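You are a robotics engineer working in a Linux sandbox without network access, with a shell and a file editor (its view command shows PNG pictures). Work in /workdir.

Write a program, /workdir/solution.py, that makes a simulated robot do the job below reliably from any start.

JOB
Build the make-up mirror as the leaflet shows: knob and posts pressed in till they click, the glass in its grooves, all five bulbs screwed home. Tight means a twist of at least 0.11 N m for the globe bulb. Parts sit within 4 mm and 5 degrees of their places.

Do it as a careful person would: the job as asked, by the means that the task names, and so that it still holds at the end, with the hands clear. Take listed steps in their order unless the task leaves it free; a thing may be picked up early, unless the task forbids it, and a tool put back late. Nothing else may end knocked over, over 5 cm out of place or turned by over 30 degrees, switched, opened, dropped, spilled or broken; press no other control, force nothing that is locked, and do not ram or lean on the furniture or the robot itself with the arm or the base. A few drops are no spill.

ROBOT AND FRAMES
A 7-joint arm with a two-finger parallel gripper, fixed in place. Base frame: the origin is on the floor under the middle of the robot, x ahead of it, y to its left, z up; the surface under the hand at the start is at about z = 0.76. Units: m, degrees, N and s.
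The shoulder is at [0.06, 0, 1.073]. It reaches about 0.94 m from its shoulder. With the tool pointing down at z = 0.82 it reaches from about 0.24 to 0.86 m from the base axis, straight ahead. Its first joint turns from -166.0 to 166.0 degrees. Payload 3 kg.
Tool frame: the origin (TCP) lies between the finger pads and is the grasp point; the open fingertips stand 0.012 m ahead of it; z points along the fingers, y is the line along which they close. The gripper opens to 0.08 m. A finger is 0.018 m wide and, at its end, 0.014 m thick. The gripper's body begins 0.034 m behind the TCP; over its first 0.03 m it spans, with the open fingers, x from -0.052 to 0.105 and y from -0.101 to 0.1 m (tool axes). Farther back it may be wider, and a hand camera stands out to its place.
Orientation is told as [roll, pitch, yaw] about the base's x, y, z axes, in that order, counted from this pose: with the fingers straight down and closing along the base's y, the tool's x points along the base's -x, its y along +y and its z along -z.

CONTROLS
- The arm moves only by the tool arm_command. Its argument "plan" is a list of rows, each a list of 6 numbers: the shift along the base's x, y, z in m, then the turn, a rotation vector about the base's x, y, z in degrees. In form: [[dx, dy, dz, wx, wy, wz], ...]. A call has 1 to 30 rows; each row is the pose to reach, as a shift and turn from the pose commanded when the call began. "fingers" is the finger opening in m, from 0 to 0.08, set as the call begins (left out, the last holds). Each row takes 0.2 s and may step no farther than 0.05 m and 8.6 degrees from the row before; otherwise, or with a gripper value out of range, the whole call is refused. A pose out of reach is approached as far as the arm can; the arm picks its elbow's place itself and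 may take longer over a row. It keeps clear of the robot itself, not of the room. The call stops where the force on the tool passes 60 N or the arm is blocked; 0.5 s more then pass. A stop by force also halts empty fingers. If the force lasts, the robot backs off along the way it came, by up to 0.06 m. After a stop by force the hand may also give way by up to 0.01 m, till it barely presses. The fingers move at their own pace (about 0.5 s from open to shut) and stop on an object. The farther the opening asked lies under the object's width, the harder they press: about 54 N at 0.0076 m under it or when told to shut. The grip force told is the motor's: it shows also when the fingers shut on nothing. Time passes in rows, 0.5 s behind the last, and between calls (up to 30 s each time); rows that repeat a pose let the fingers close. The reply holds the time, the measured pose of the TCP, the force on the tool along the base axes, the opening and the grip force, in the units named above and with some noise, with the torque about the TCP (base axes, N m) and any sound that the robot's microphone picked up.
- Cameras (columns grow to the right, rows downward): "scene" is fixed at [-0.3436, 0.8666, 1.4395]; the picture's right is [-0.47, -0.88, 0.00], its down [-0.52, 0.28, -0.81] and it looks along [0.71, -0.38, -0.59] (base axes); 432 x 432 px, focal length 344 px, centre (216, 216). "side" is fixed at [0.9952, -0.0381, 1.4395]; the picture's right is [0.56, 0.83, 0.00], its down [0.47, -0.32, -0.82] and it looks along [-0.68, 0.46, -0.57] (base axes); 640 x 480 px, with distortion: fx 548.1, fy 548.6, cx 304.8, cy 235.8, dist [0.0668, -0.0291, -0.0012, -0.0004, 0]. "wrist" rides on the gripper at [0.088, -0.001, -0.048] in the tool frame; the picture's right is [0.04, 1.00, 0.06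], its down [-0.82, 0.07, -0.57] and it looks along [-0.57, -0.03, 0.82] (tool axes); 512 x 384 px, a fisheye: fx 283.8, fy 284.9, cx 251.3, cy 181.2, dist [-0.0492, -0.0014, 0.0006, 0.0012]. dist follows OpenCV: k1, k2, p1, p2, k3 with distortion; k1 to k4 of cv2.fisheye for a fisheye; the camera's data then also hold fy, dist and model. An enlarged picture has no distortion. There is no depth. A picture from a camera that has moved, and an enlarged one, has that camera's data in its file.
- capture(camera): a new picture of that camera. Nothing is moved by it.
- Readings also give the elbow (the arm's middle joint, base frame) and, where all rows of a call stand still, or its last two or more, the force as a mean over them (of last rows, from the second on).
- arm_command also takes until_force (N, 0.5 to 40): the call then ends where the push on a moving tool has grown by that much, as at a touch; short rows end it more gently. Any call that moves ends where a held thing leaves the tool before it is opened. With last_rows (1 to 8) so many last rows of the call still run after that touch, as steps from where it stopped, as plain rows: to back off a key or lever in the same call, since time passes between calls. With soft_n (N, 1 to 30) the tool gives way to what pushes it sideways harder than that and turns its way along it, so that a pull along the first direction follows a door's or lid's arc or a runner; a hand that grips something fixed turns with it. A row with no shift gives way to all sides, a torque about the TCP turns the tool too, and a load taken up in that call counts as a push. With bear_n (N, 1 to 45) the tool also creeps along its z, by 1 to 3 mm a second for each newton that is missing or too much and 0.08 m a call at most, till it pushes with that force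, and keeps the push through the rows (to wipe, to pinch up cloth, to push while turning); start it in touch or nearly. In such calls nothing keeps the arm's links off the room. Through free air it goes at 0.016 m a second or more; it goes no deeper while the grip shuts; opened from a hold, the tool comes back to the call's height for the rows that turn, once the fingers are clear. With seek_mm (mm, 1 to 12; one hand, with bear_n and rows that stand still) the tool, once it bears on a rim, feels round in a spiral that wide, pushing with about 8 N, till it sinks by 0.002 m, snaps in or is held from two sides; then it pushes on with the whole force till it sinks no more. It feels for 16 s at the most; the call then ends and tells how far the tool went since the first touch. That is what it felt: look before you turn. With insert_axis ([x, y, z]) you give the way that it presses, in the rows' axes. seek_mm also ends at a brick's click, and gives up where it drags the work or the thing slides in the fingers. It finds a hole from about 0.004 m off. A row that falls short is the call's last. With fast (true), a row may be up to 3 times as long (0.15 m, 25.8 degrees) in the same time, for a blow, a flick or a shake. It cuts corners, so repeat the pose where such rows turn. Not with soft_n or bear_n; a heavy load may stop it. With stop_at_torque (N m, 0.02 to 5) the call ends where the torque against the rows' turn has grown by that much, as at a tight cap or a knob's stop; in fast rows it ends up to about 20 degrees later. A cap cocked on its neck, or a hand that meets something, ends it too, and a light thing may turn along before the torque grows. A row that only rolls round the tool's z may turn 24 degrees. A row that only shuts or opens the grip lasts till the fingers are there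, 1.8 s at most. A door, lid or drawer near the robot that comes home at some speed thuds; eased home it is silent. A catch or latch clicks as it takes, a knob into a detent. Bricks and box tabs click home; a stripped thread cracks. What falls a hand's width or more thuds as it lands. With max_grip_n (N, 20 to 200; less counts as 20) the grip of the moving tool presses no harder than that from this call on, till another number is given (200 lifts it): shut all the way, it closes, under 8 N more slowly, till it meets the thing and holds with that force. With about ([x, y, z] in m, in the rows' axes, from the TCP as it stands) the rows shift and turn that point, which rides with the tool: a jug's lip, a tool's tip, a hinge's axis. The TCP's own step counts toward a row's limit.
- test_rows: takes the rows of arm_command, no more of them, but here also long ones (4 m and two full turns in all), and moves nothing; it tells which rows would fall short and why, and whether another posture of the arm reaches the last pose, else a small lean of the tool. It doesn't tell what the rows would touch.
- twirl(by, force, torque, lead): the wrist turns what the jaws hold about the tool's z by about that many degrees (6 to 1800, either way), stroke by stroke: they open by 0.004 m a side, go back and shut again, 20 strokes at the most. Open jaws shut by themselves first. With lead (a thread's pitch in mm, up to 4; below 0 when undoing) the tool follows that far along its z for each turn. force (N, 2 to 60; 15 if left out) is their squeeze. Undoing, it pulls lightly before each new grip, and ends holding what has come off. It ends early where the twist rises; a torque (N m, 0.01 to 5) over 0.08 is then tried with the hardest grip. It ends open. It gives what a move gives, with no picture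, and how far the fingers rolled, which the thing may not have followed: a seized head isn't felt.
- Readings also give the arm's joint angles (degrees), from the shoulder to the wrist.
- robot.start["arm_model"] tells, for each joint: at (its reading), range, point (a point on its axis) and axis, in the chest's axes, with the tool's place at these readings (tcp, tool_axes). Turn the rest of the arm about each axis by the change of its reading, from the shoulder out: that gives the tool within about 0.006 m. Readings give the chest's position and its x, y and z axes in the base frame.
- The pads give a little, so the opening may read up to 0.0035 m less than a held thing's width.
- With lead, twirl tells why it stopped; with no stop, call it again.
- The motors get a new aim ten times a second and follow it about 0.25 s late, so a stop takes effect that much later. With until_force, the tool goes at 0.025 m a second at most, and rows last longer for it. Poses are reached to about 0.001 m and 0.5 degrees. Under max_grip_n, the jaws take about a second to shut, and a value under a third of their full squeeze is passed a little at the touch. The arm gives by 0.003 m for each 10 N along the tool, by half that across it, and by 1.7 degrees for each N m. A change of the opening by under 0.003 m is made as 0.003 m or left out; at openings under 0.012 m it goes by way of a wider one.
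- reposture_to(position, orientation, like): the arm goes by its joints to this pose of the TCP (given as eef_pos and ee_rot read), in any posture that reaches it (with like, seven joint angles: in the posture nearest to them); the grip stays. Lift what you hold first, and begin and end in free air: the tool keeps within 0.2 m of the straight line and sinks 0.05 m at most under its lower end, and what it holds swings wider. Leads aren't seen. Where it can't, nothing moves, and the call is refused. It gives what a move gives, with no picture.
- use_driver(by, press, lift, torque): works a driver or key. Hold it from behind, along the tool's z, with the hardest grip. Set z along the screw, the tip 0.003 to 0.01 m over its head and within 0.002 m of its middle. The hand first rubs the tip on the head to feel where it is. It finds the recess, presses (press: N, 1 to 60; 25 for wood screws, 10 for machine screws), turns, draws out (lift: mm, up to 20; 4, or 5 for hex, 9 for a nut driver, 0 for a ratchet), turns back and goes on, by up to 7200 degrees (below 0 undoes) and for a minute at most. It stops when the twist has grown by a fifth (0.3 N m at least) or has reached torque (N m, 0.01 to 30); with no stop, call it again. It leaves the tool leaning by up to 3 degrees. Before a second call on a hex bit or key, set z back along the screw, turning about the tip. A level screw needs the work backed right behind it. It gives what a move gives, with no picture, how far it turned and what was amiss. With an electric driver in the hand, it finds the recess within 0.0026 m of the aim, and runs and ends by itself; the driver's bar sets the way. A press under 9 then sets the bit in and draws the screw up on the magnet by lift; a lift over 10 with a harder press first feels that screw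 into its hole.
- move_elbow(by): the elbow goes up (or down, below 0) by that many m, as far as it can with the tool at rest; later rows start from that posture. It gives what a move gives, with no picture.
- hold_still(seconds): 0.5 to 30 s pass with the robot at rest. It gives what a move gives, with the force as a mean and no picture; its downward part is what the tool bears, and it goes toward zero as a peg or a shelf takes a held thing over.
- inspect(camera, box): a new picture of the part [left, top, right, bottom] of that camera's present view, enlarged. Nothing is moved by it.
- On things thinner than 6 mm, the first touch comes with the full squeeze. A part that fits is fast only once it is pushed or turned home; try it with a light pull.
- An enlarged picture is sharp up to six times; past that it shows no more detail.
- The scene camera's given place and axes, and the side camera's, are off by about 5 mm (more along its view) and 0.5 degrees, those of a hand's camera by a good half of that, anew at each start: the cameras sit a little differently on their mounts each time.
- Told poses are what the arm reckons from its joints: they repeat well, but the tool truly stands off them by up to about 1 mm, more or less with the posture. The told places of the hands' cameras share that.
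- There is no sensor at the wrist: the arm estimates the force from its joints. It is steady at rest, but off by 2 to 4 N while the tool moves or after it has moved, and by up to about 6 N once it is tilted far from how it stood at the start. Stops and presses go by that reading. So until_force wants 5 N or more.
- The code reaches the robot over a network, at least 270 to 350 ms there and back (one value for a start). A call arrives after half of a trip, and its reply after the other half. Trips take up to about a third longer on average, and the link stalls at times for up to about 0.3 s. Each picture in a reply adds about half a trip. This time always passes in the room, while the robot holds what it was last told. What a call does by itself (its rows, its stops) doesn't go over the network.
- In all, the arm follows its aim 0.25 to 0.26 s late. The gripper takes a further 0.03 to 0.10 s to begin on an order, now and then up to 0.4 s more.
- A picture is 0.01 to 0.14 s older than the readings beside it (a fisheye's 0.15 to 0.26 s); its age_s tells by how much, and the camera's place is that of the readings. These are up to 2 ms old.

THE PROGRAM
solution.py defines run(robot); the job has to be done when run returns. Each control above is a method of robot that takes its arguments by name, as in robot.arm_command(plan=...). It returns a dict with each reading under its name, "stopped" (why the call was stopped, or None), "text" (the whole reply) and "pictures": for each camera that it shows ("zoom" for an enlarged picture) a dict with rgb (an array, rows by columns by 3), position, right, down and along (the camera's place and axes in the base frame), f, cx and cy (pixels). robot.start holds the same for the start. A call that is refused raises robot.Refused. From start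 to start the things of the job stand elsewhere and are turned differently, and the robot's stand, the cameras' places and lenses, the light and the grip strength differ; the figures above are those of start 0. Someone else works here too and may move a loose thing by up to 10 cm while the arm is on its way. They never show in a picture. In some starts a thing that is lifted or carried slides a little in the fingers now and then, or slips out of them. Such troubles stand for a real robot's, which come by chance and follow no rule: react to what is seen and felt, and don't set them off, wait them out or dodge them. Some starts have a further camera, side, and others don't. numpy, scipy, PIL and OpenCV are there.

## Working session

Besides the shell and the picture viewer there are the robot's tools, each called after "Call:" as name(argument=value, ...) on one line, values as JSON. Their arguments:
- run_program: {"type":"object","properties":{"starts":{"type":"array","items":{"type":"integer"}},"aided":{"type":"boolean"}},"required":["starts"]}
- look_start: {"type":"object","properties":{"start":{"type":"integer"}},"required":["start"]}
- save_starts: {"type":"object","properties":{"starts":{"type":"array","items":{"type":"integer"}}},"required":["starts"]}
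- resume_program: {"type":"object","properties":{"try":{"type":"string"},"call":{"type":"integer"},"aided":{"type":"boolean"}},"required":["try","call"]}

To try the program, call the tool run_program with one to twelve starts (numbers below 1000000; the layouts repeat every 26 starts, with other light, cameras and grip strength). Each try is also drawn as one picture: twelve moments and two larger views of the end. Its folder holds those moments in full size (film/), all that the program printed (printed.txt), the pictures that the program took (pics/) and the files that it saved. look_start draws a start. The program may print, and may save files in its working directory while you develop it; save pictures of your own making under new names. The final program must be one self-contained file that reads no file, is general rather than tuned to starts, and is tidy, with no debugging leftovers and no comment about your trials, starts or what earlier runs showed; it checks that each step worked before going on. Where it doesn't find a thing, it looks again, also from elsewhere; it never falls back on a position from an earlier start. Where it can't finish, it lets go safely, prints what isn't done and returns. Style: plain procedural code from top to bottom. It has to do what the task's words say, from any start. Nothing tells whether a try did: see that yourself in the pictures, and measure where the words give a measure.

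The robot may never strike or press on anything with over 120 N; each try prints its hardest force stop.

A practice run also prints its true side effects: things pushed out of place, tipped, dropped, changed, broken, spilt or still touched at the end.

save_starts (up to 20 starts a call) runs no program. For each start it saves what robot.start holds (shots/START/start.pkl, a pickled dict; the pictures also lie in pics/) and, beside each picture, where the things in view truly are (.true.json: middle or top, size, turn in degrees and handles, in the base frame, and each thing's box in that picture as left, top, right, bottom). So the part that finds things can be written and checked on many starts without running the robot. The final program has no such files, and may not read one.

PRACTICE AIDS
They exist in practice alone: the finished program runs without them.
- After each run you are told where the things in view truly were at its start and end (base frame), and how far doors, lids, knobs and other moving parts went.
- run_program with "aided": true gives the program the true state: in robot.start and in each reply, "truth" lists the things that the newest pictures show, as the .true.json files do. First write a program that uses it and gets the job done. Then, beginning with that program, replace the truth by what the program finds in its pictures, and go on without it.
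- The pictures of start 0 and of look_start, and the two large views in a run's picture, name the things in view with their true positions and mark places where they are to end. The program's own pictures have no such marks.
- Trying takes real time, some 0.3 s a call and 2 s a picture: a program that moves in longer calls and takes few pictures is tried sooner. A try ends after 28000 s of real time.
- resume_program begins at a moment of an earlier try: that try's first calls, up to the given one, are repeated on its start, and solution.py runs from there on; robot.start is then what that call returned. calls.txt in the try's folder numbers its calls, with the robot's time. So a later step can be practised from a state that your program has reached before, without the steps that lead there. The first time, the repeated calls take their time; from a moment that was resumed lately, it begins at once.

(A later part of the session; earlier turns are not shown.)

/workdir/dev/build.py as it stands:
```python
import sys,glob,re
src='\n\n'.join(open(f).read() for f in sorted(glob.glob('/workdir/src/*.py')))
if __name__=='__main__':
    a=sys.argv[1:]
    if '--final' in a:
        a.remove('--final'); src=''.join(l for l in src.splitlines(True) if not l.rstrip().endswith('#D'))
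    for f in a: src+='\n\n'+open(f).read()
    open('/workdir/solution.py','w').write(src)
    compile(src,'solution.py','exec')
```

View /workdir/runs/051_start292768/film.png

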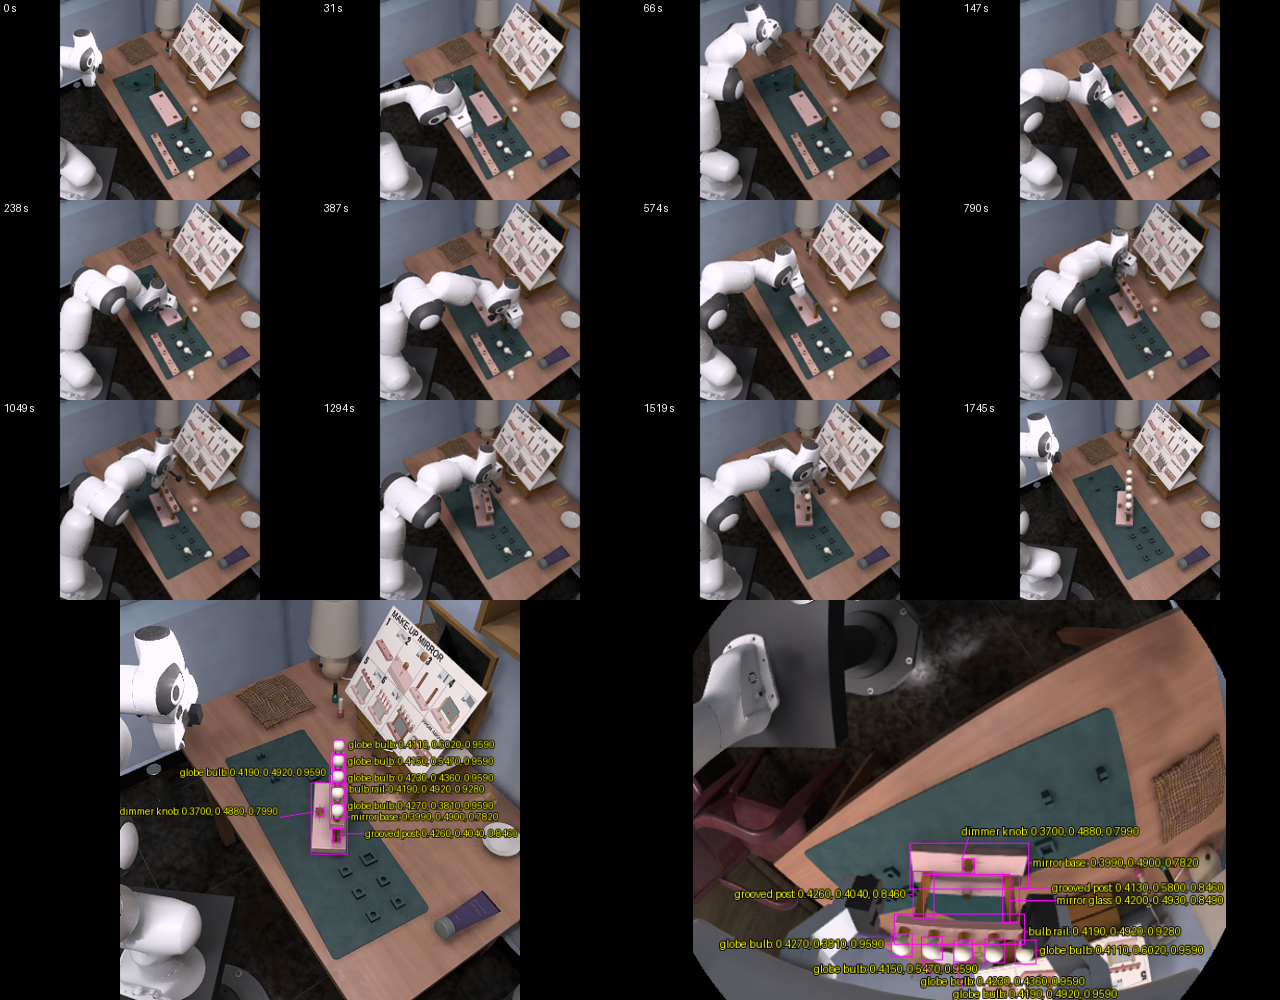

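Call:
run_program(starts=[432881,27873,951086,626416,84459,722776,633589,73135,583029,379412])

```text
start 432881: the program ran to its end; ended at 2033 s after 653 calls; force stops 0; side effects: none; picture: runs/052_start432881/film.png
truly, at the start (base frame, m): mirror base middle [0.362, 0.571, 0.788], turned -48.0 degrees; mirror glass middle [0.098, 0.733, 0.83], turned -86.0 degrees; bulb rail middle [0.428, 0.272, 0.786], turned -48.0 degrees; dimmer knob middle [0.325, 0.47, 0.776], turned -18.0 degrees; grooved post middle [0.266, 0.73, 0.848], turned 132.0 degrees; grooved post middle [0.508, 0.457, 0.848], turned 132.0 degrees; globe bulb middle [0.437, 0.18, 0.781], turned -45.0 degrees; globe bulb middle [0.501, 0.338, 0.799], turned -48.0 degrees; globe bulb middle [0.449, 0.397, 0.799], turned -48.0 degrees; globe bulb middle [0.596, 0.309, 0.787], turned -111.0 degrees; globe bulb middle [0.586, 0.427, 0.781], turned 123.0 degrees
truly, at the end (base frame, m): mirror base middle [0.366, 0.571, 0.788], turned -48.0 degrees; mirror glass middle [0.382, 0.586, 0.859], turned -48.0 degrees; bulb rail middle [0.383, 0.585, 0.944], turned 132.0 degrees; dimmer knob middle [0.343, 0.549, 0.806], turned -2.0 degrees; grooved post middle [0.319, 0.655, 0.856], turned 132.0 degrees; grooved post middle [0.445, 0.516, 0.856], turned 132.0 degrees; globe bulb middle [0.383, 0.585, 0.978], turned 9.0 degrees; globe bulb middle [0.343, 0.628, 0.978], turned -173.0 degrees; globe bulb middle [0.303, 0.672, 0.978], turned -10.0 degrees; globe bulb middle [0.423, 0.541, 0.978], turned 16.0 degrees; globe bulb middle [0.463, 0.497, 0.978], turned 63.0 degrees
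truly, parts that move: upper vanity chest drawer slides from 0 (shut) to 150 (open) mm: 0 at the start, 0 to 0 on the way, 0 at the end; lower vanity chest drawer slides from 0 (shut) to 150 (open) mm: 0 at the start, 0 to 0 on the way, 0 at the end; swing mirror turns from -15 (shut) to 18 (open) degrees: 0 at the start, 0 to 0 on the way, 0 at the end
The mirror is built.

start 27873: the program ran to its end; ended at 2037 s after 711 calls; force stops 0; side effects: none; picture: runs/052_start27873/film.png
truly, at the start (base frame, m): mirror base middle [0.474, 0.57, 0.787], turned -51.0 degrees; mirror glass middle [0.223, 0.718, 0.827], turned 94.0 degrees; bulb rail middle [0.524, 0.28, 0.785], turned -51.0 degrees; dimmer knob middle [0.364, 0.403, 0.776], turned 134.0 degrees; grooved post middle [0.389, 0.727, 0.845], turned 129.0 degrees; grooved post middle [0.609, 0.453, 0.845], turned 129.0 degrees; globe bulb middle [0.678, 0.197, 0.775], turned 44.0 degrees; globe bulb middle [0.511, 0.2, 0.777], turned -36.0 degrees; globe bulb middle [0.549, 0.399, 0.797], turned -51.0 degrees; globe bulb middle [0.787, 0.459, 0.775], turned -154.0 degrees; globe bulb middle [0.683, 0.427, 0.781], turned 114.0 degrees
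truly, at the end (base frame, m): mirror base middle [0.477, 0.576, 0.787], turned -90.0 degrees; mirror glass middle [0.499, 0.577, 0.856], turned 90.0 degrees; bulb rail middle [0.498, 0.576, 0.937], turned -90.0 degrees; dimmer knob middle [0.447, 0.576, 0.804], turned -146.0 degrees; grooved post middle [0.499, 0.486, 0.852], turned 90.0 degrees; grooved post middle [0.497, 0.667, 0.852], turned 90.0 degrees; globe bulb middle [0.499, 0.462, 0.969], turned -14.0 degrees; globe bulb middle [0.499, 0.519, 0.969], turned -29.0 degrees; globe bulb middle [0.498, 0.69, 0.969], turned -126.0 degrees; globe bulb middle [0.498, 0.576, 0.969], turned -152.0 degrees; globe bulb middle [0.498, 0.633, 0.969], turned -81.0 degrees
truly, parts that move: upper vanity chest drawer slides from 0 (shut) to 150 (open) mm: 0 at the start, 0 to 0 on the way, 0 at the end; lower vanity chest drawer slides from 0 (shut) to 150 (open) mm: 0 at the start, 0 to 0 on the way, 0 at the end; swing mirror turns from -15 (shut) to 18 (open) degrees: 0 at the start, 0 to 0 on the way, 0 at the end
The mirror is built.

start 951086: the program ran to its end; ended at 1923 s after 648 calls; force stops 0; side effects: none; picture: runs/052_start951086/film.png
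truly, at the start (base frame, m): mirror base middle [0.421, 0.503, 0.79], turned -49.0 degrees; mirror glass middle [0.173, 0.643, 0.831], turned -7.0 degrees; bulb rail middle [0.484, 0.212, 0.788], turned -49.0 degrees; dimmer knob middle [0.334, 0.344, 0.779], turned 165.0 degrees; grooved post middle [0.328, 0.659, 0.849], turned 131.0 degrees; grooved post middle [0.563, 0.391, 0.849], turned 132.0 degrees; globe bulb middle [0.607, 0.218, 0.801], turned -49.0 degrees; globe bulb middle [0.672, 0.159, 0.778], turned 30.0 degrees; globe bulb middle [0.365, 0.376, 0.784], turned -118.0 degrees; globe bulb middle [0.712, 0.32, 0.784], turned 113.0 degrees; globe bulb middle [0.671, 0.411, 0.78], turned 114.0 degrees; teal work board middle [0.384, 0.471, 0.779], turned -49.0 degrees; face wash tube cap middle [0.746, 0.187, 0.796], turned 130.0 degrees
truly, at the end (base frame, m): mirror base middle [0.422, 0.506, 0.79], turned -48.0 degrees; mirror glass middle [0.438, 0.521, 0.86], turned 132.0 degrees; bulb rail middle [0.438, 0.519, 0.942], turned 132.0 degrees; dimmer knob middle [0.399, 0.485, 0.808], turned -150.0 degrees; grooved post middle [0.377, 0.588, 0.857], turned 132.0 degrees; grooved post middle [0.499, 0.452, 0.857], turned 132.0 degrees; globe bulb middle [0.361, 0.605, 0.975], turned 18.0 degrees; globe bulb middle [0.515, 0.433, 0.975], turned -143.0 degrees; globe bulb middle [0.399, 0.562, 0.975], turned -60.0 degrees; globe bulb middle [0.476, 0.476, 0.975], turned -36.0 degrees; globe bulb middle [0.438, 0.519, 0.975], turned 133.0 degrees; teal work board middle [0.384, 0.471, 0.779], turned -49.0 degrees
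truly, parts that move: upper vanity chest drawer slides from 0 (shut) to 150 (open) mm: 0 at the start, 0 to 0 on the way, 0 at the end; lower vanity chest drawer slides from 0 (shut) to 150 (open) mm: 0 at the start, 0 to 0 on the way, 0 at the end; swing mirror turns from -15 (shut) to 18 (open) degrees: 0 at the start, 0 to 0 on the way, 0 at the end
The mirror is built.

start 626416: the program ran to its end; ended at 1930 s after 645 calls; force stops 0; side effects: none; picture: runs/052_start626416/film.png
truly, at the start (base frame, m): mirror base middle [0.317, 0.552, 0.792], turned -47.0 degrees; mirror glass middle [0.066, 0.687, 0.833], turned 30.0 degrees; bulb rail middle [0.387, 0.261, 0.79], turned -47.0 degrees; dimmer knob middle [0.19, 0.53, 0.781], turned 127.0 degrees; grooved post middle [0.22, 0.705, 0.851], turned 133.0 degrees; grooved post middle [0.462, 0.443, 0.851], turned -53.0 degrees; globe bulb middle [0.53, 0.234, 0.786], turned 25.0 degrees; globe bulb middle [0.458, 0.327, 0.803], turned -47.0 degrees; globe bulb middle [0.229, 0.407, 0.786], turned -62.0 degrees; globe bulb middle [0.636, 0.341, 0.786], turned -71.0 degrees; globe bulb middle [0.587, 0.445, 0.782], turned -133.0 degrees; teal work board middle [0.281, 0.518, 0.781], turned -47.0 degrees
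truly, at the end (base frame, m): mirror base middle [0.318, 0.552, 0.792], turned -48.0 degrees; mirror glass middle [0.334, 0.567, 0.862], turned 132.0 degrees; bulb rail middle [0.333, 0.566, 0.945], turned 132.0 degrees; dimmer knob middle [0.295, 0.531, 0.81], turned 145.0 degrees; grooved post middle [0.272, 0.634, 0.859], turned 133.0 degrees; grooved post middle [0.395, 0.499, 0.859], turned -48.0 degrees; globe bulb middle [0.411, 0.481, 0.977], turned 17.0 degrees; globe bulb middle [0.255, 0.651, 0.977], turned -161.0 degrees; globe bulb middle [0.294, 0.609, 0.977], turned -41.0 degrees; globe bulb middle [0.333, 0.566, 0.978], turned 20.0 degrees; globe bulb middle [0.372, 0.523, 0.977], turned 40.0 degrees
truly, parts that move: upper vanity chest drawer slides from 0 (shut) to 150 (open) mm: 0 at the start, 0 to 0 on the way, 0 at the end; lower vanity chest drawer slides from 0 (shut) to 150 (open) mm: 0 at the start, 0 to 0 on the way, 0 at the end; swing mirror turns from -15 (shut) to 18 (open) degrees: 0 at the start, 0 to 0 on the way, 0 at the end
The mirror is built.

start 84459: the program ran to its end; ended at 2182 s after 806 calls; force stops 0; side effects: none; picture: runs/052_start84459/film.png
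truly, at the start (base frame, m): mirror base middle [0.318, 0.537, 0.778], turned -43.0 degrees; mirror glass middle [0.04, 0.656, 0.819], turned 26.0 degrees; bulb rail middle [0.41, 0.251, 0.776], turned -43.0 degrees; grooved post middle [0.209, 0.683, 0.837], turned 137.0 degrees; grooved post middle [0.471, 0.439, 0.837], turned 137.0 degrees; globe bulb middle [0.472, 0.101, 0.766], turned -140.0 degrees; globe bulb middle [0.475, 0.323, 0.789], turned -43.0 degrees; globe bulb middle [0.215, 0.43, 0.772], turned -131.0 degrees; globe bulb middle [0.542, 0.34, 0.772], turned 127.0 degrees; globe bulb middle [0.361, 0.667, 0.766], turned -171.0 degrees; teal work board middle [0.284, 0.501, 0.766], turned -43.0 degrees
truly, at the end (base frame, m): mirror base middle [0.317, 0.544, 0.778], turned -70.0 degrees; mirror glass middle [0.337, 0.552, 0.848], turned 110.0 degrees; bulb rail middle [0.337, 0.552, 0.931], turned 110.0 degrees; dimmer knob middle [0.288, 0.533, 0.796], turned 39.0 degrees; grooved post middle [0.368, 0.465, 0.845], turned 110.0 degrees; grooved post middle [0.305, 0.637, 0.845], turned 110.0 degrees; globe bulb middle [0.376, 0.442, 0.964], turned 48.0 degrees; globe bulb middle [0.297, 0.661, 0.964], turned -167.0 degrees; globe bulb middle [0.317, 0.606, 0.964], turned -42.0 degrees; globe bulb middle [0.356, 0.497, 0.964], turned 94.0 degrees; globe bulb middle [0.337, 0.552, 0.964], turned -91.0 degrees; teal work board middle [0.284, 0.501, 0.766], turned -43.0 degrees
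truly, parts that move: upper vanity chest drawer slides from 0 (shut) to 150 (open) mm: 0 at the start, 0 to 0 on the way, 0 at the end; swing mirror turns from -15 (shut) to 18 (open) degrees: 0 at the start, 0 to 0 on the way, 0 at the end; lower vanity chest drawer slides from 0 (shut) to 150 (open) mm: 0 at the start, 0 to 0 on the way, 0 at the end
The mirror is built.

start 722776: the program ran to its end; ended at 2031 s after 664 calls; force stops 0; side effects: none; picture: runs/052_start722776/film.png
truly, at the start (base frame, m): mirror base middle [0.329, 0.584, 0.788], turned -41.0 degrees; mirror glass middle [0.029, 0.705, 0.83], turned 6.0 degrees; bulb rail middle [0.431, 0.296, 0.786], turned -41.0 degrees; dimmer knob middle [0.154, 0.58, 0.777], turned -128.0 degrees; grooved post middle [0.214, 0.73, 0.848], turned 139.0 degrees; grooved post middle [0.488, 0.488, 0.848], turned 139.0 degrees; globe bulb middle [0.49, 0.307, 0.782], turned -163.0 degrees; globe bulb middle [0.495, 0.37, 0.799], turned -41.0 degrees; globe bulb middle [0.213, 0.487, 0.782], turned 125.0 degrees; globe bulb middle [0.585, 0.348, 0.789], turned -62.0 degrees; globe bulb middle [0.547, 0.558, 0.776], turned 136.0 degrees; teal work board middle [0.296, 0.546, 0.776], turned -41.0 degrees
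truly, at the end (base frame, m): mirror base middle [0.329, 0.585, 0.788], turned -42.0 degrees; mirror glass middle [0.344, 0.602, 0.859], turned 138.0 degrees; bulb rail middle [0.343, 0.602, 0.944], turned -42.0 degrees; dimmer knob middle [0.308, 0.562, 0.806], turned -113.0 degrees; grooved post middle [0.274, 0.664, 0.856], turned -42.0 degrees; grooved post middle [0.414, 0.539, 0.856], turned 138.0 degrees; globe bulb middle [0.343, 0.602, 0.977], turned 134.0 degrees; globe bulb middle [0.255, 0.68, 0.977], turned 163.0 degrees; globe bulb middle [0.299, 0.641, 0.977], turned -74.0 degrees; globe bulb middle [0.432, 0.523, 0.977], turned -74.0 degrees; globe bulb middle [0.387, 0.562, 0.977], turned -63.0 degrees
truly, parts that move: upper vanity chest drawer slides from 0 (shut) to 150 (open) mm: -0 at the start, -0 to -0 on the way, -0 at the end; lower vanity chest drawer slides from 0 (shut) to 150 (open) mm: 0 at the start, 0 to 0 on the way, 0 at the end; swing mirror turns from -15 (shut) to 18 (open) degrees: 0 at the start, 0 to 0 on the way, 0 at the end
The mirror is built.

start 633589: the simulator could not run this start; take another

start 73135: the program ran to its end; ended at 1192 s after 541 calls; force stops 0; side effects: none; picture: runs/052_start73135/film.png
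truly, at the start (base frame, m): mirror base middle [0.232, 0.614, 0.782], turned -41.0 degrees; mirror glass middle [-0.051, 0.713, 0.823], turned -179.0 degrees; bulb rail middle [0.332, 0.335, 0.78], turned -41.0 degrees; dimmer knob middle [0.176, 0.511, 0.771], turned 96.0 degrees; grooved post middle [0.119, 0.755, 0.84], turned 139.0 degrees; grooved post middle [0.386, 0.523, 0.84], turned -41.0 degrees; globe bulb middle [0.44, 0.216, 0.77], turned -112.0 degrees; globe bulb middle [0.414, 0.346, 0.776], turned -82.0 degrees; globe bulb middle [0.087, 0.551, 0.776], turned -43.0 degrees; globe bulb middle [0.479, 0.437, 0.781], turned 146.0 degrees; globe bulb middle [0.439, 0.603, 0.772], turned 157.0 degrees; face wash tube cap middle [0.594, 0.338, 0.788], turned 137.0 degrees; teal work board middle [0.2, 0.577, 0.771], turned -41.0 degrees; face wash tube middle [0.648, 0.397, 0.772], turned 137.0 degrees
truly, at the end (base frame, m): mirror base middle [0.231, 0.614, 0.782], turned -41.0 degrees; mirror glass middle [-0.023, 0.757, 0.779], turned -146.0 degrees; bulb rail middle [0.332, 0.335, 0.78], turned -41.0 degrees; dimmer knob middle [0.211, 0.591, 0.8], turned 128.0 degrees; grooved post middle [0.176, 0.689, 0.848], turned 139.0 degrees; grooved post middle [0.313, 0.57, 0.848], turned -41.0 degrees; globe bulb middle [0.44, 0.216, 0.77], turned -112.0 degrees; globe bulb middle [0.414, 0.346, 0.776], turned -82.0 degrees; globe bulb middle [0.087, 0.551, 0.776], turned -43.0 degrees; globe bulb middle [0.479, 0.437, 0.781], turned 146.0 degrees; globe bulb middle [0.439, 0.603, 0.772], turned 156.0 degrees; face wash tube cap middle [0.594, 0.338, 0.788], turned 137.0 degrees
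truly, parts that move: upper vanity chest drawer slides from 0 (shut) to 150 (open) mm: 0 at the start, 0 to 0 on the way, 0 at the end; lower vanity chest drawer slides from 0 (shut) to 150 (open) mm: 0 at the start, 0 to 0 on the way, 0 at the end
Trouble: the glass has slipped out of the fingers
Trouble: not to be seen: glass
Trouble: no glass is to be seen
Trouble: no glass is to be seen
Trouble: no glass is to be seen
Trouble: no glass is to be seen
Trouble: no glass is to be seen
Trouble: no glass is to be seen
Not done: glass, rail, bulb 1, bulb 2, bulb 3, bulb 4, bulb 5

start 583029: the program ran to its end; ended at 2274 s after 844 calls; force stops 0; side effects: none; picture: runs/052_start583029/film.png
truly, at the start (base frame, m): mirror base middle [0.297, 0.646, 0.787], turned -44.0 degrees; mirror glass middle [0.032, 0.754, 0.827], turned -92.0 degrees; bulb rail middle [0.382, 0.363, 0.785], turned -44.0 degrees; dimmer knob middle [-0.002, 0.706, 0.776], turned 67.0 degrees; grooved post middle [0.194, 0.791, 0.845], turned 46.0 degrees; grooved post middle [0.446, 0.546, 0.845], turned 136.0 degrees; globe bulb middle [0.601, 0.257, 0.775], turned -179.0 degrees; globe bulb middle [0.458, 0.37, 0.781], turned -137.0 degrees; globe bulb middle [0.211, 0.564, 0.781], turned -42.0 degrees; globe bulb middle [0.526, 0.591, 0.775], turned 175.0 degrees; globe bulb middle [0.466, 0.669, 0.775], turned 118.0 degrees; face wash tube cap middle [0.645, 0.352, 0.792], turned 134.0 degrees; face wash tube middle [0.702, 0.406, 0.777], turned 134.0 degrees
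truly, at the end (base frame, m): mirror base middle [0.289, 0.642, 0.787], turned -44.0 degrees; mirror glass middle [0.304, 0.657, 0.856], turned 136.0 degrees; bulb rail middle [0.304, 0.656, 0.937], turned 136.0 degrees; dimmer knob middle [0.268, 0.62, 0.805], turned 112.0 degrees; grooved post middle [0.239, 0.72, 0.853], turned 136.0 degrees; grooved post middle [0.368, 0.594, 0.853], turned 136.0 degrees; globe bulb middle [0.263, 0.696, 0.97], turned -161.0 degrees; globe bulb middle [0.386, 0.577, 0.97], turned -137.0 degrees; globe bulb middle [0.222, 0.735, 0.97], turned -21.0 degrees; globe bulb middle [0.345, 0.617, 0.97], turned 4.0 degrees; globe bulb middle [0.304, 0.656, 0.97], turned -163.0 degrees; face wash tube cap middle [0.643, 0.357, 0.789], turned 132.0 degrees
truly, parts that move: upper vanity chest drawer slides from 0 (shut) to 150 (open) mm: -0 at the start, -0 to -0 on the way, 0 at the end; lower vanity chest drawer slides from 0 (shut) to 150 (open) mm: 0 at the start, 0 to 0 on the way, 0 at the end; swing mirror turns from -15 (shut) to 18 (open) degrees: 0 at the start, 0 to 0 on the way, 0 at the end
Trouble: the bulb is not where it was
The mirror is built.

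start 379412: the program ran to its end; ended at 1964 s after 669 calls; force stops 0; side effects: none; picture: runs/052_start379412/film.png
truly, at the start (base frame, m): mirror base middle [0.265, 0.535, 0.779], turned -46.0 degrees; mirror glass middle [0.009, 0.663, 0.819], turned -77.0 degrees; bulb rail middle [0.339, 0.256, 0.777], turned -46.0 degrees; dimmer knob middle [0.105, 0.574, 0.769], turned 57.0 degrees; grooved post middle [0.168, 0.681, 0.836], turned 134.0 degrees; grooved post middle [0.407, 0.433, 0.836], turned 134.0 degrees; globe bulb middle [0.485, 0.185, 0.768], turned -119.0 degrees; globe bulb middle [0.137, 0.475, 0.773], turned -126.0 degrees; globe bulb middle [0.18, 0.396, 0.773], turned 175.0 degrees; globe bulb middle [0.584, 0.387, 0.768], turned -51.0 degrees; globe bulb middle [0.481, 0.594, 0.768], turned 108.0 degrees; face wash tube cap middle [0.605, 0.232, 0.784], turned 132.0 degrees; face wash tube middle [0.662, 0.283, 0.769], turned 132.0 degrees
truly, at the end (base frame, m): mirror base middle [0.262, 0.537, 0.779], turned -69.0 degrees; mirror glass middle [0.281, 0.545, 0.847], turned -69.0 degrees; bulb rail middle [0.281, 0.544, 0.926], turned 110.0 degrees; dimmer knob middle [0.234, 0.527, 0.797], turned 94.0 degrees; grooved post middle [0.312, 0.462, 0.844], turned 111.0 degrees; grooved post middle [0.25, 0.627, 0.844], turned -70.0 degrees; globe bulb middle [0.32, 0.439, 0.958], turned 8.0 degrees; globe bulb middle [0.261, 0.596, 0.958], turned 25.0 degrees; globe bulb middle [0.281, 0.544, 0.958], turned 37.0 degrees; globe bulb middle [0.3, 0.492, 0.958], turned -14.0 degrees; globe bulb middle [0.242, 0.648, 0.958], turned -119.0 degrees
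truly, parts that move: upper vanity chest drawer slides from 0 (shut) to 150 (open) mm: 0 at the start, 0 to 0 on the way, 0 at the end; swing mirror turns from -15 (shut) to 18 (open) degrees: 0 at the start, 0 to 0 on the way, 0 at the end; lower vanity chest drawer slides from 0 (shut) to 150 (open) mm: 0 at the start, 0 to 0 on the way, 0 at the end
The mirror is built.
```

```bash
cd /workdir
ls runs/052_start73135 | head; cat dev/calls.py; grep -n "left the tool" runs/052_start73135/calls.txt | cut -c1-300 | head
```

```text
calls.txt
film
film.png
pics
printed.txt
solution.py
import pickle,sys,numpy as np
np.set_printoptions(precision=1,suppress=True,linewidth=220)
st,log=pickle.load(open('/workdir/runs/%s/log.pkl'%sys.argv[1],'rb'))
log=[l for l in log if 'refused' not in l[2]]
for r in sys.argv[2:]:
    a,b=map(int,r.split('-'))
    for i in range(a-1,b):
        n,k,o=log[i]
        if 'eef_pos' in o: print(i+1,n[:9],{a:b for a,b in k.items() if a not in('plan','position','orientation','like')} or '',len(k.get('plan',[])),np.array(k['plan'][-1])*[1e3,1e3,1e3,1,1,1] if 'plan' in k else '','->',np.array(o['eef_pos'])*1000,o['ee_rot'],'F',o.get('ft_force'),'J',np.round(o['joint angles']).astype(int),o.get('heard') or '',str(o['stopped'] or '')[:70],'OUT' if 'out of reach' in o['text'] else '')
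```

View /workdir/runs/052_start73135/film.png

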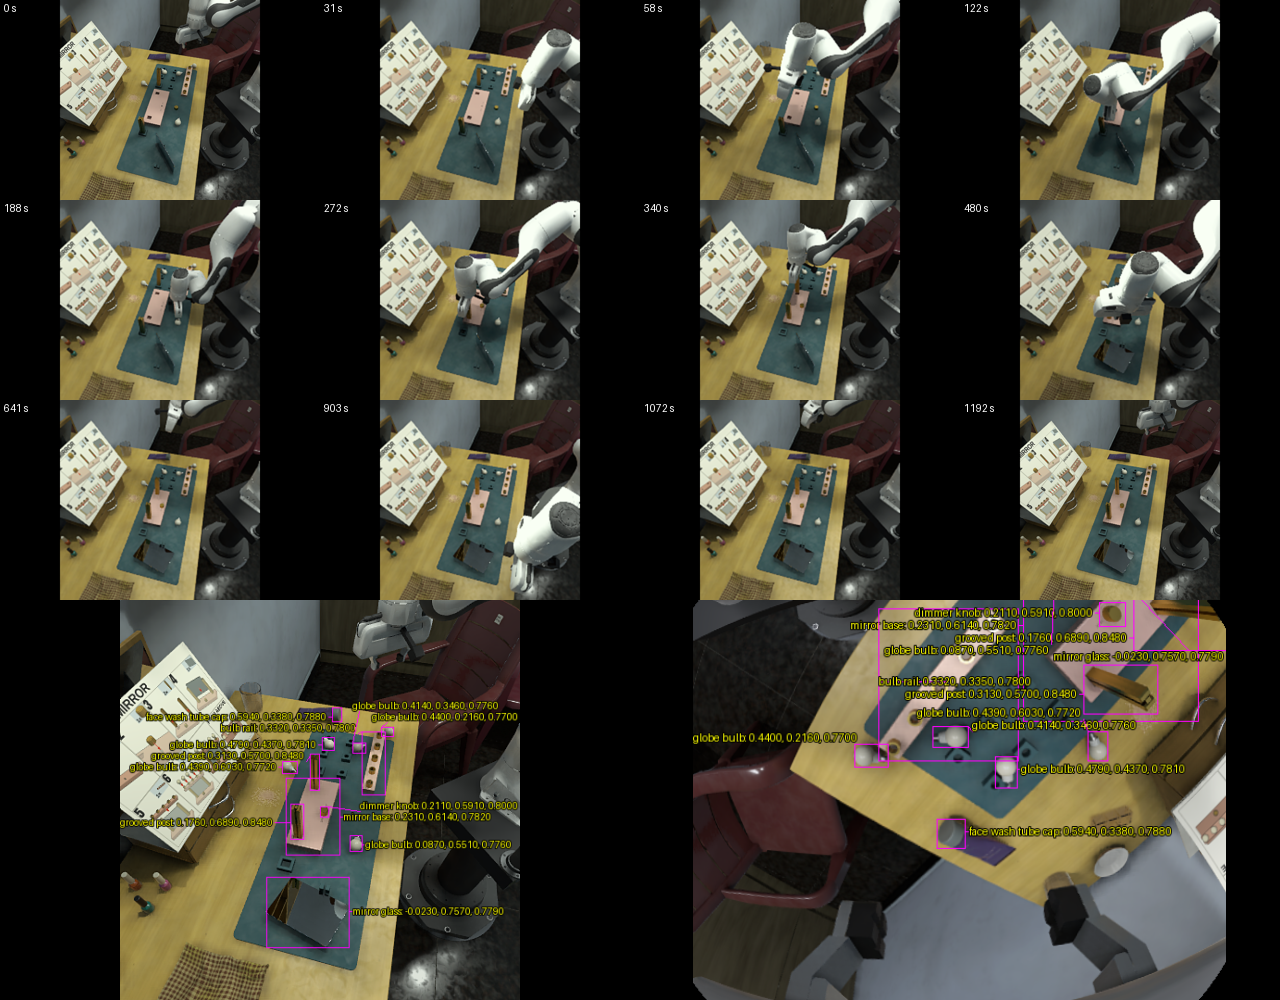

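```bash
cd /workdir && awk 'NR>=185 && NR<=225' runs/052_start73135/calls.txt | cut -c1-220; cat dev/rec.py; cat dev/resume.py; cat dev/full.py
```

```text
185 419.0 s arm_command
186 420.1 s arm_command
187 421.9 s hold_still
188 423.2 s arm_command
189 426.1 s arm_command
190 427.5 s arm_command
191 432.5 s arm_command
192 435.1 s arm_command
193 436.6 s reposture_to
194 438.1 s reposture_to
195 439.6 s reposture_to
196 440.0 s capture
197 441.4 s arm_command
198 441.8 s capture
199 443.5 s arm_command
200 443.9 s capture
201 446.5 s arm_command
202 448.1 s reposture_to
203 448.5 s capture
204 450.0 s arm_command
205 450.4 s capture
206 452.1 s arm_command
207 452.5 s capture
208 454.0 s reposture_to
209 456.3 s arm_command
210 457.8 s reposture_to
211 458.1 s capture
212 459.6 s arm_command
213 460.0 s capture
214 461.7 s arm_command
215 462.0 s capture
216 463.4 s reposture_to
217 465.7 s arm_command
218 467.2 s reposture_to
219 467.5 s capture
220 469.0 s arm_command
221 469.4 s capture
222 471.0 s arm_command
223 471.4 s capture
224 479.9 s arm_command
225 483.6 s arm_command
# ---- dev recorder
import pickle as _pk, time as _time
class Rec:
    def __init__(s, robot):
        s.r = robot; s.start = robot.start; s.Refused = robot.Refused; s.log = []; s.t0=_time.time()
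    def __getattr__(s, name):
        def call(**kw):
            try: out = getattr(s.r, name)(**kw)
            except s.Refused as e:
                s.log.append((name, kw, {'refused': str(e)})); raise
            o = dict(out)
            if o.get('pictures'):
                o['pictures'] = {k: dict(p, rgb=cv2.imencode('.png', p['rgb'])[1]) for k, p in o['pictures'].items()}
            s.log.append((name, kw, o))
            return out
        return call
    def save(s):
        _pk.dump((s.start, s.log), open('log.pkl', 'wb'))
np.set_printoptions(precision=2, suppress=True, linewidth=200)
def levelled(pose):
    return pose[0], turn(swing(pose[1][:, 2], EZ)) @ pose[1]
def loc(pose, ref=None):
    l = compose(inverse(ref or PLACE['base']), pose)
    return '(%.1f %.1f %.1f | %.1f %.1f %.1f)' % (*(l[0] * 1000 / KIT['scale']), *swing(EZ, l[1][:, 2])[:2], heading(levelled(l)[1][:, 0]))
def checkpoint(tag):
    r = ARM['robot']
    if r is None: return
    st = dict(ARM={k: v for k, v in ARM.items() if k != 'robot'}, KIT=dict(KIT), PLACE=dict(PLACE))
    st['ARM']['lens'] = dict(ARM['lens'], rgb=np.zeros((384, 512, 0), np.uint8), tone=None)
    n = sum('refused' not in o for _, _, o in r.log) + globals().get('CALL0', 0)
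    _pk.dump(st, open('ck_%d.pkl' % n, 'wb'))
    t = [o['time_s'] for _, _, o in r.log if 'time_s' in o]
    print('== %s: call %d, t %.0f, real %.0f' % (tag, n, t[-1] if t else 0, _time.time() - r.t0))
SHOWN = [0]
def show(name, views, found, drawing):
    if not isinstance(ARM['robot'], Rec): return
    ims = []
    for v in views[-3:]:
        im = np.ascontiguousarray(v['rgb'][..., ::-1])
        P, _ = edges_in(v, drawing, found[0], screens_but(name))
        for u in project(v, P): cv2.circle(im, tuple(int(x) for x in u * 16), 14, (0, 255, 0), -1, cv2.LINE_AA, 4)
        ims.append(cv2.resize(im, (512, 512))[::-1, ::-1])
    SHOWN[0] += 1
    cv2.imwrite('f%03d_%s_%02d.jpg' % (SHOWN[0], name.replace(' ', ''), found[1] * 100), np.hstack(ims))
def snap_shot(tag):
    if not globals().get('SNAP'): return
    p = compose(ARM['pose'], ARM['grip'])
    v = close_view(p[0], 0.05)
    SHOWN[0] += 1
    cv2.imwrite('f%03d_%s.jpg' % (SHOWN[0], tag), v['rgb'][::-1, ::-1, ::-1])
def resume(robot, blob):
    import base64, zlib
    st = _pk.loads(zlib.decompress(base64.b64decode(blob)))
    ARM.update(st['ARM'], robot=robot); KIT.update(st['KIT']); PLACE.update(st['PLACE']); KIT.setdefault('failed', []); KIT.setdefault('troubles',0)
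    if 'eef_pos' in robot.start: print('resumed; pose off', (np.array(robot.start['eef_pos']) - ARM['pose'][0]) * 1000)

def vs_truth(name, pose):
    r = ARM['robot']
    T = [t for _, _, o in getattr(r, 'log', [])[-3:] for t in (o.get('truth') or []) if t['name'].endswith(kind_of(name)) and 'centre' in t]
    if not T: return ''
    c = on_part(pose, {'base': 20.1, 'knob': 9.2, 'post': 77.5, 'glass': 60, 'rail': 18.1, 'bulb': -10.5}[kind_of(name)] * EZ)
    t = min(T[::-1], key=lambda t: length(t['centre'] - c))
    return 'truth-est %s tilt %d/%.0f' % (np.round((t['centre'] - c) * 1000, 1), t['tilt'], tilt_of(pose[1][:, 2]))
def truth_now(*names, cam='scene'):
    T = ARM['robot'].capture(camera=cam).get('truth') or []
    return ' '.join('%s%s y%d t%d' % (t['name'].split()[-1], (np.array(t['centre']) * 1000).astype(int), t['yaw'], t['tilt']) for t in T if t['name'].split()[-1] in names)
def spin_truth():
    T=ARM['robot'].log[-1][2].get('truth') or []
    r=[t for t in T if t['name'].endswith('rail')]; b=[t for t in T if t['name'].endswith('bulb')]
    if not (r and b): return ''
    b=min(b,key=lambda t:length(t['centre']-ARM['pose'][0]))
    return 'rail %d rel %d off %s'%(r[0]['yaw'],wrapped(b['yaw']-r[0]['yaw']),np.round((b['centre']-ARM['pose'][0])*1000))
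class Enough(BaseException): pass
def drop(shift=(0,0,0), tip=(0,0,0)):
    """dev: lets the held part fall, after a shift (mm) and a tip (deg) in the base's axes"""
    B=PLACE['base'][1]; glide((ARM['aim'][0]+B@shift*MM, turn(B@tip)@ARM['aim'][1]),.02)
    follow([ARM['aim']]+[shifted(ARM['aim'],.03*EZ)]*6,fingers=.08); set_fingers(0); get_clear(); checkpoint('dropped')
def until(count):
    global make_fast
    inner=make_fast
    def make_fast(name):
        inner(name)
        if len(KIT['fast'])>count: raise Enough
    try: keep_building()
    except Enough: pass
# usage: python dev/resume.py runs/012_start0 CALL 'python statements'   -> builds solution.py
import sys,zlib,base64,os
d,n,code=sys.argv[1:4]
blob=base64.b64encode(zlib.compress(open(f'/workdir/{d}/ck_{n}.pkl','rb').read())).decode()
body=''.join('        '+l+'\n' for l in code.split('\n'))
open('/workdir/tmp/x.py','w').write(f"SNAP=1\nCALL0={n}\nBLOB='{blob}'\ndef run(robot):\n    robot=Rec(robot)\n    resume(robot,BLOB)\n    try:\n{body}    finally:\n        robot.save()\n")
os.system('cd /workdir && python dev/build.py dev/rec.py tmp/x.py')
_run = run
_print = print
_LOG = open('dev.txt', 'w')
def print(*a, **k):
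    _print(*a, **k, file=_LOG, flush=True)
    if str(a[0]).startswith(('Trouble', 'Not done', 'The mirror', 'While')): _print(*a, **k)
def run(robot):
    robot = Rec(robot)
    try: _run(robot)
    finally:
        robot.save(); checkpoint('end')
```

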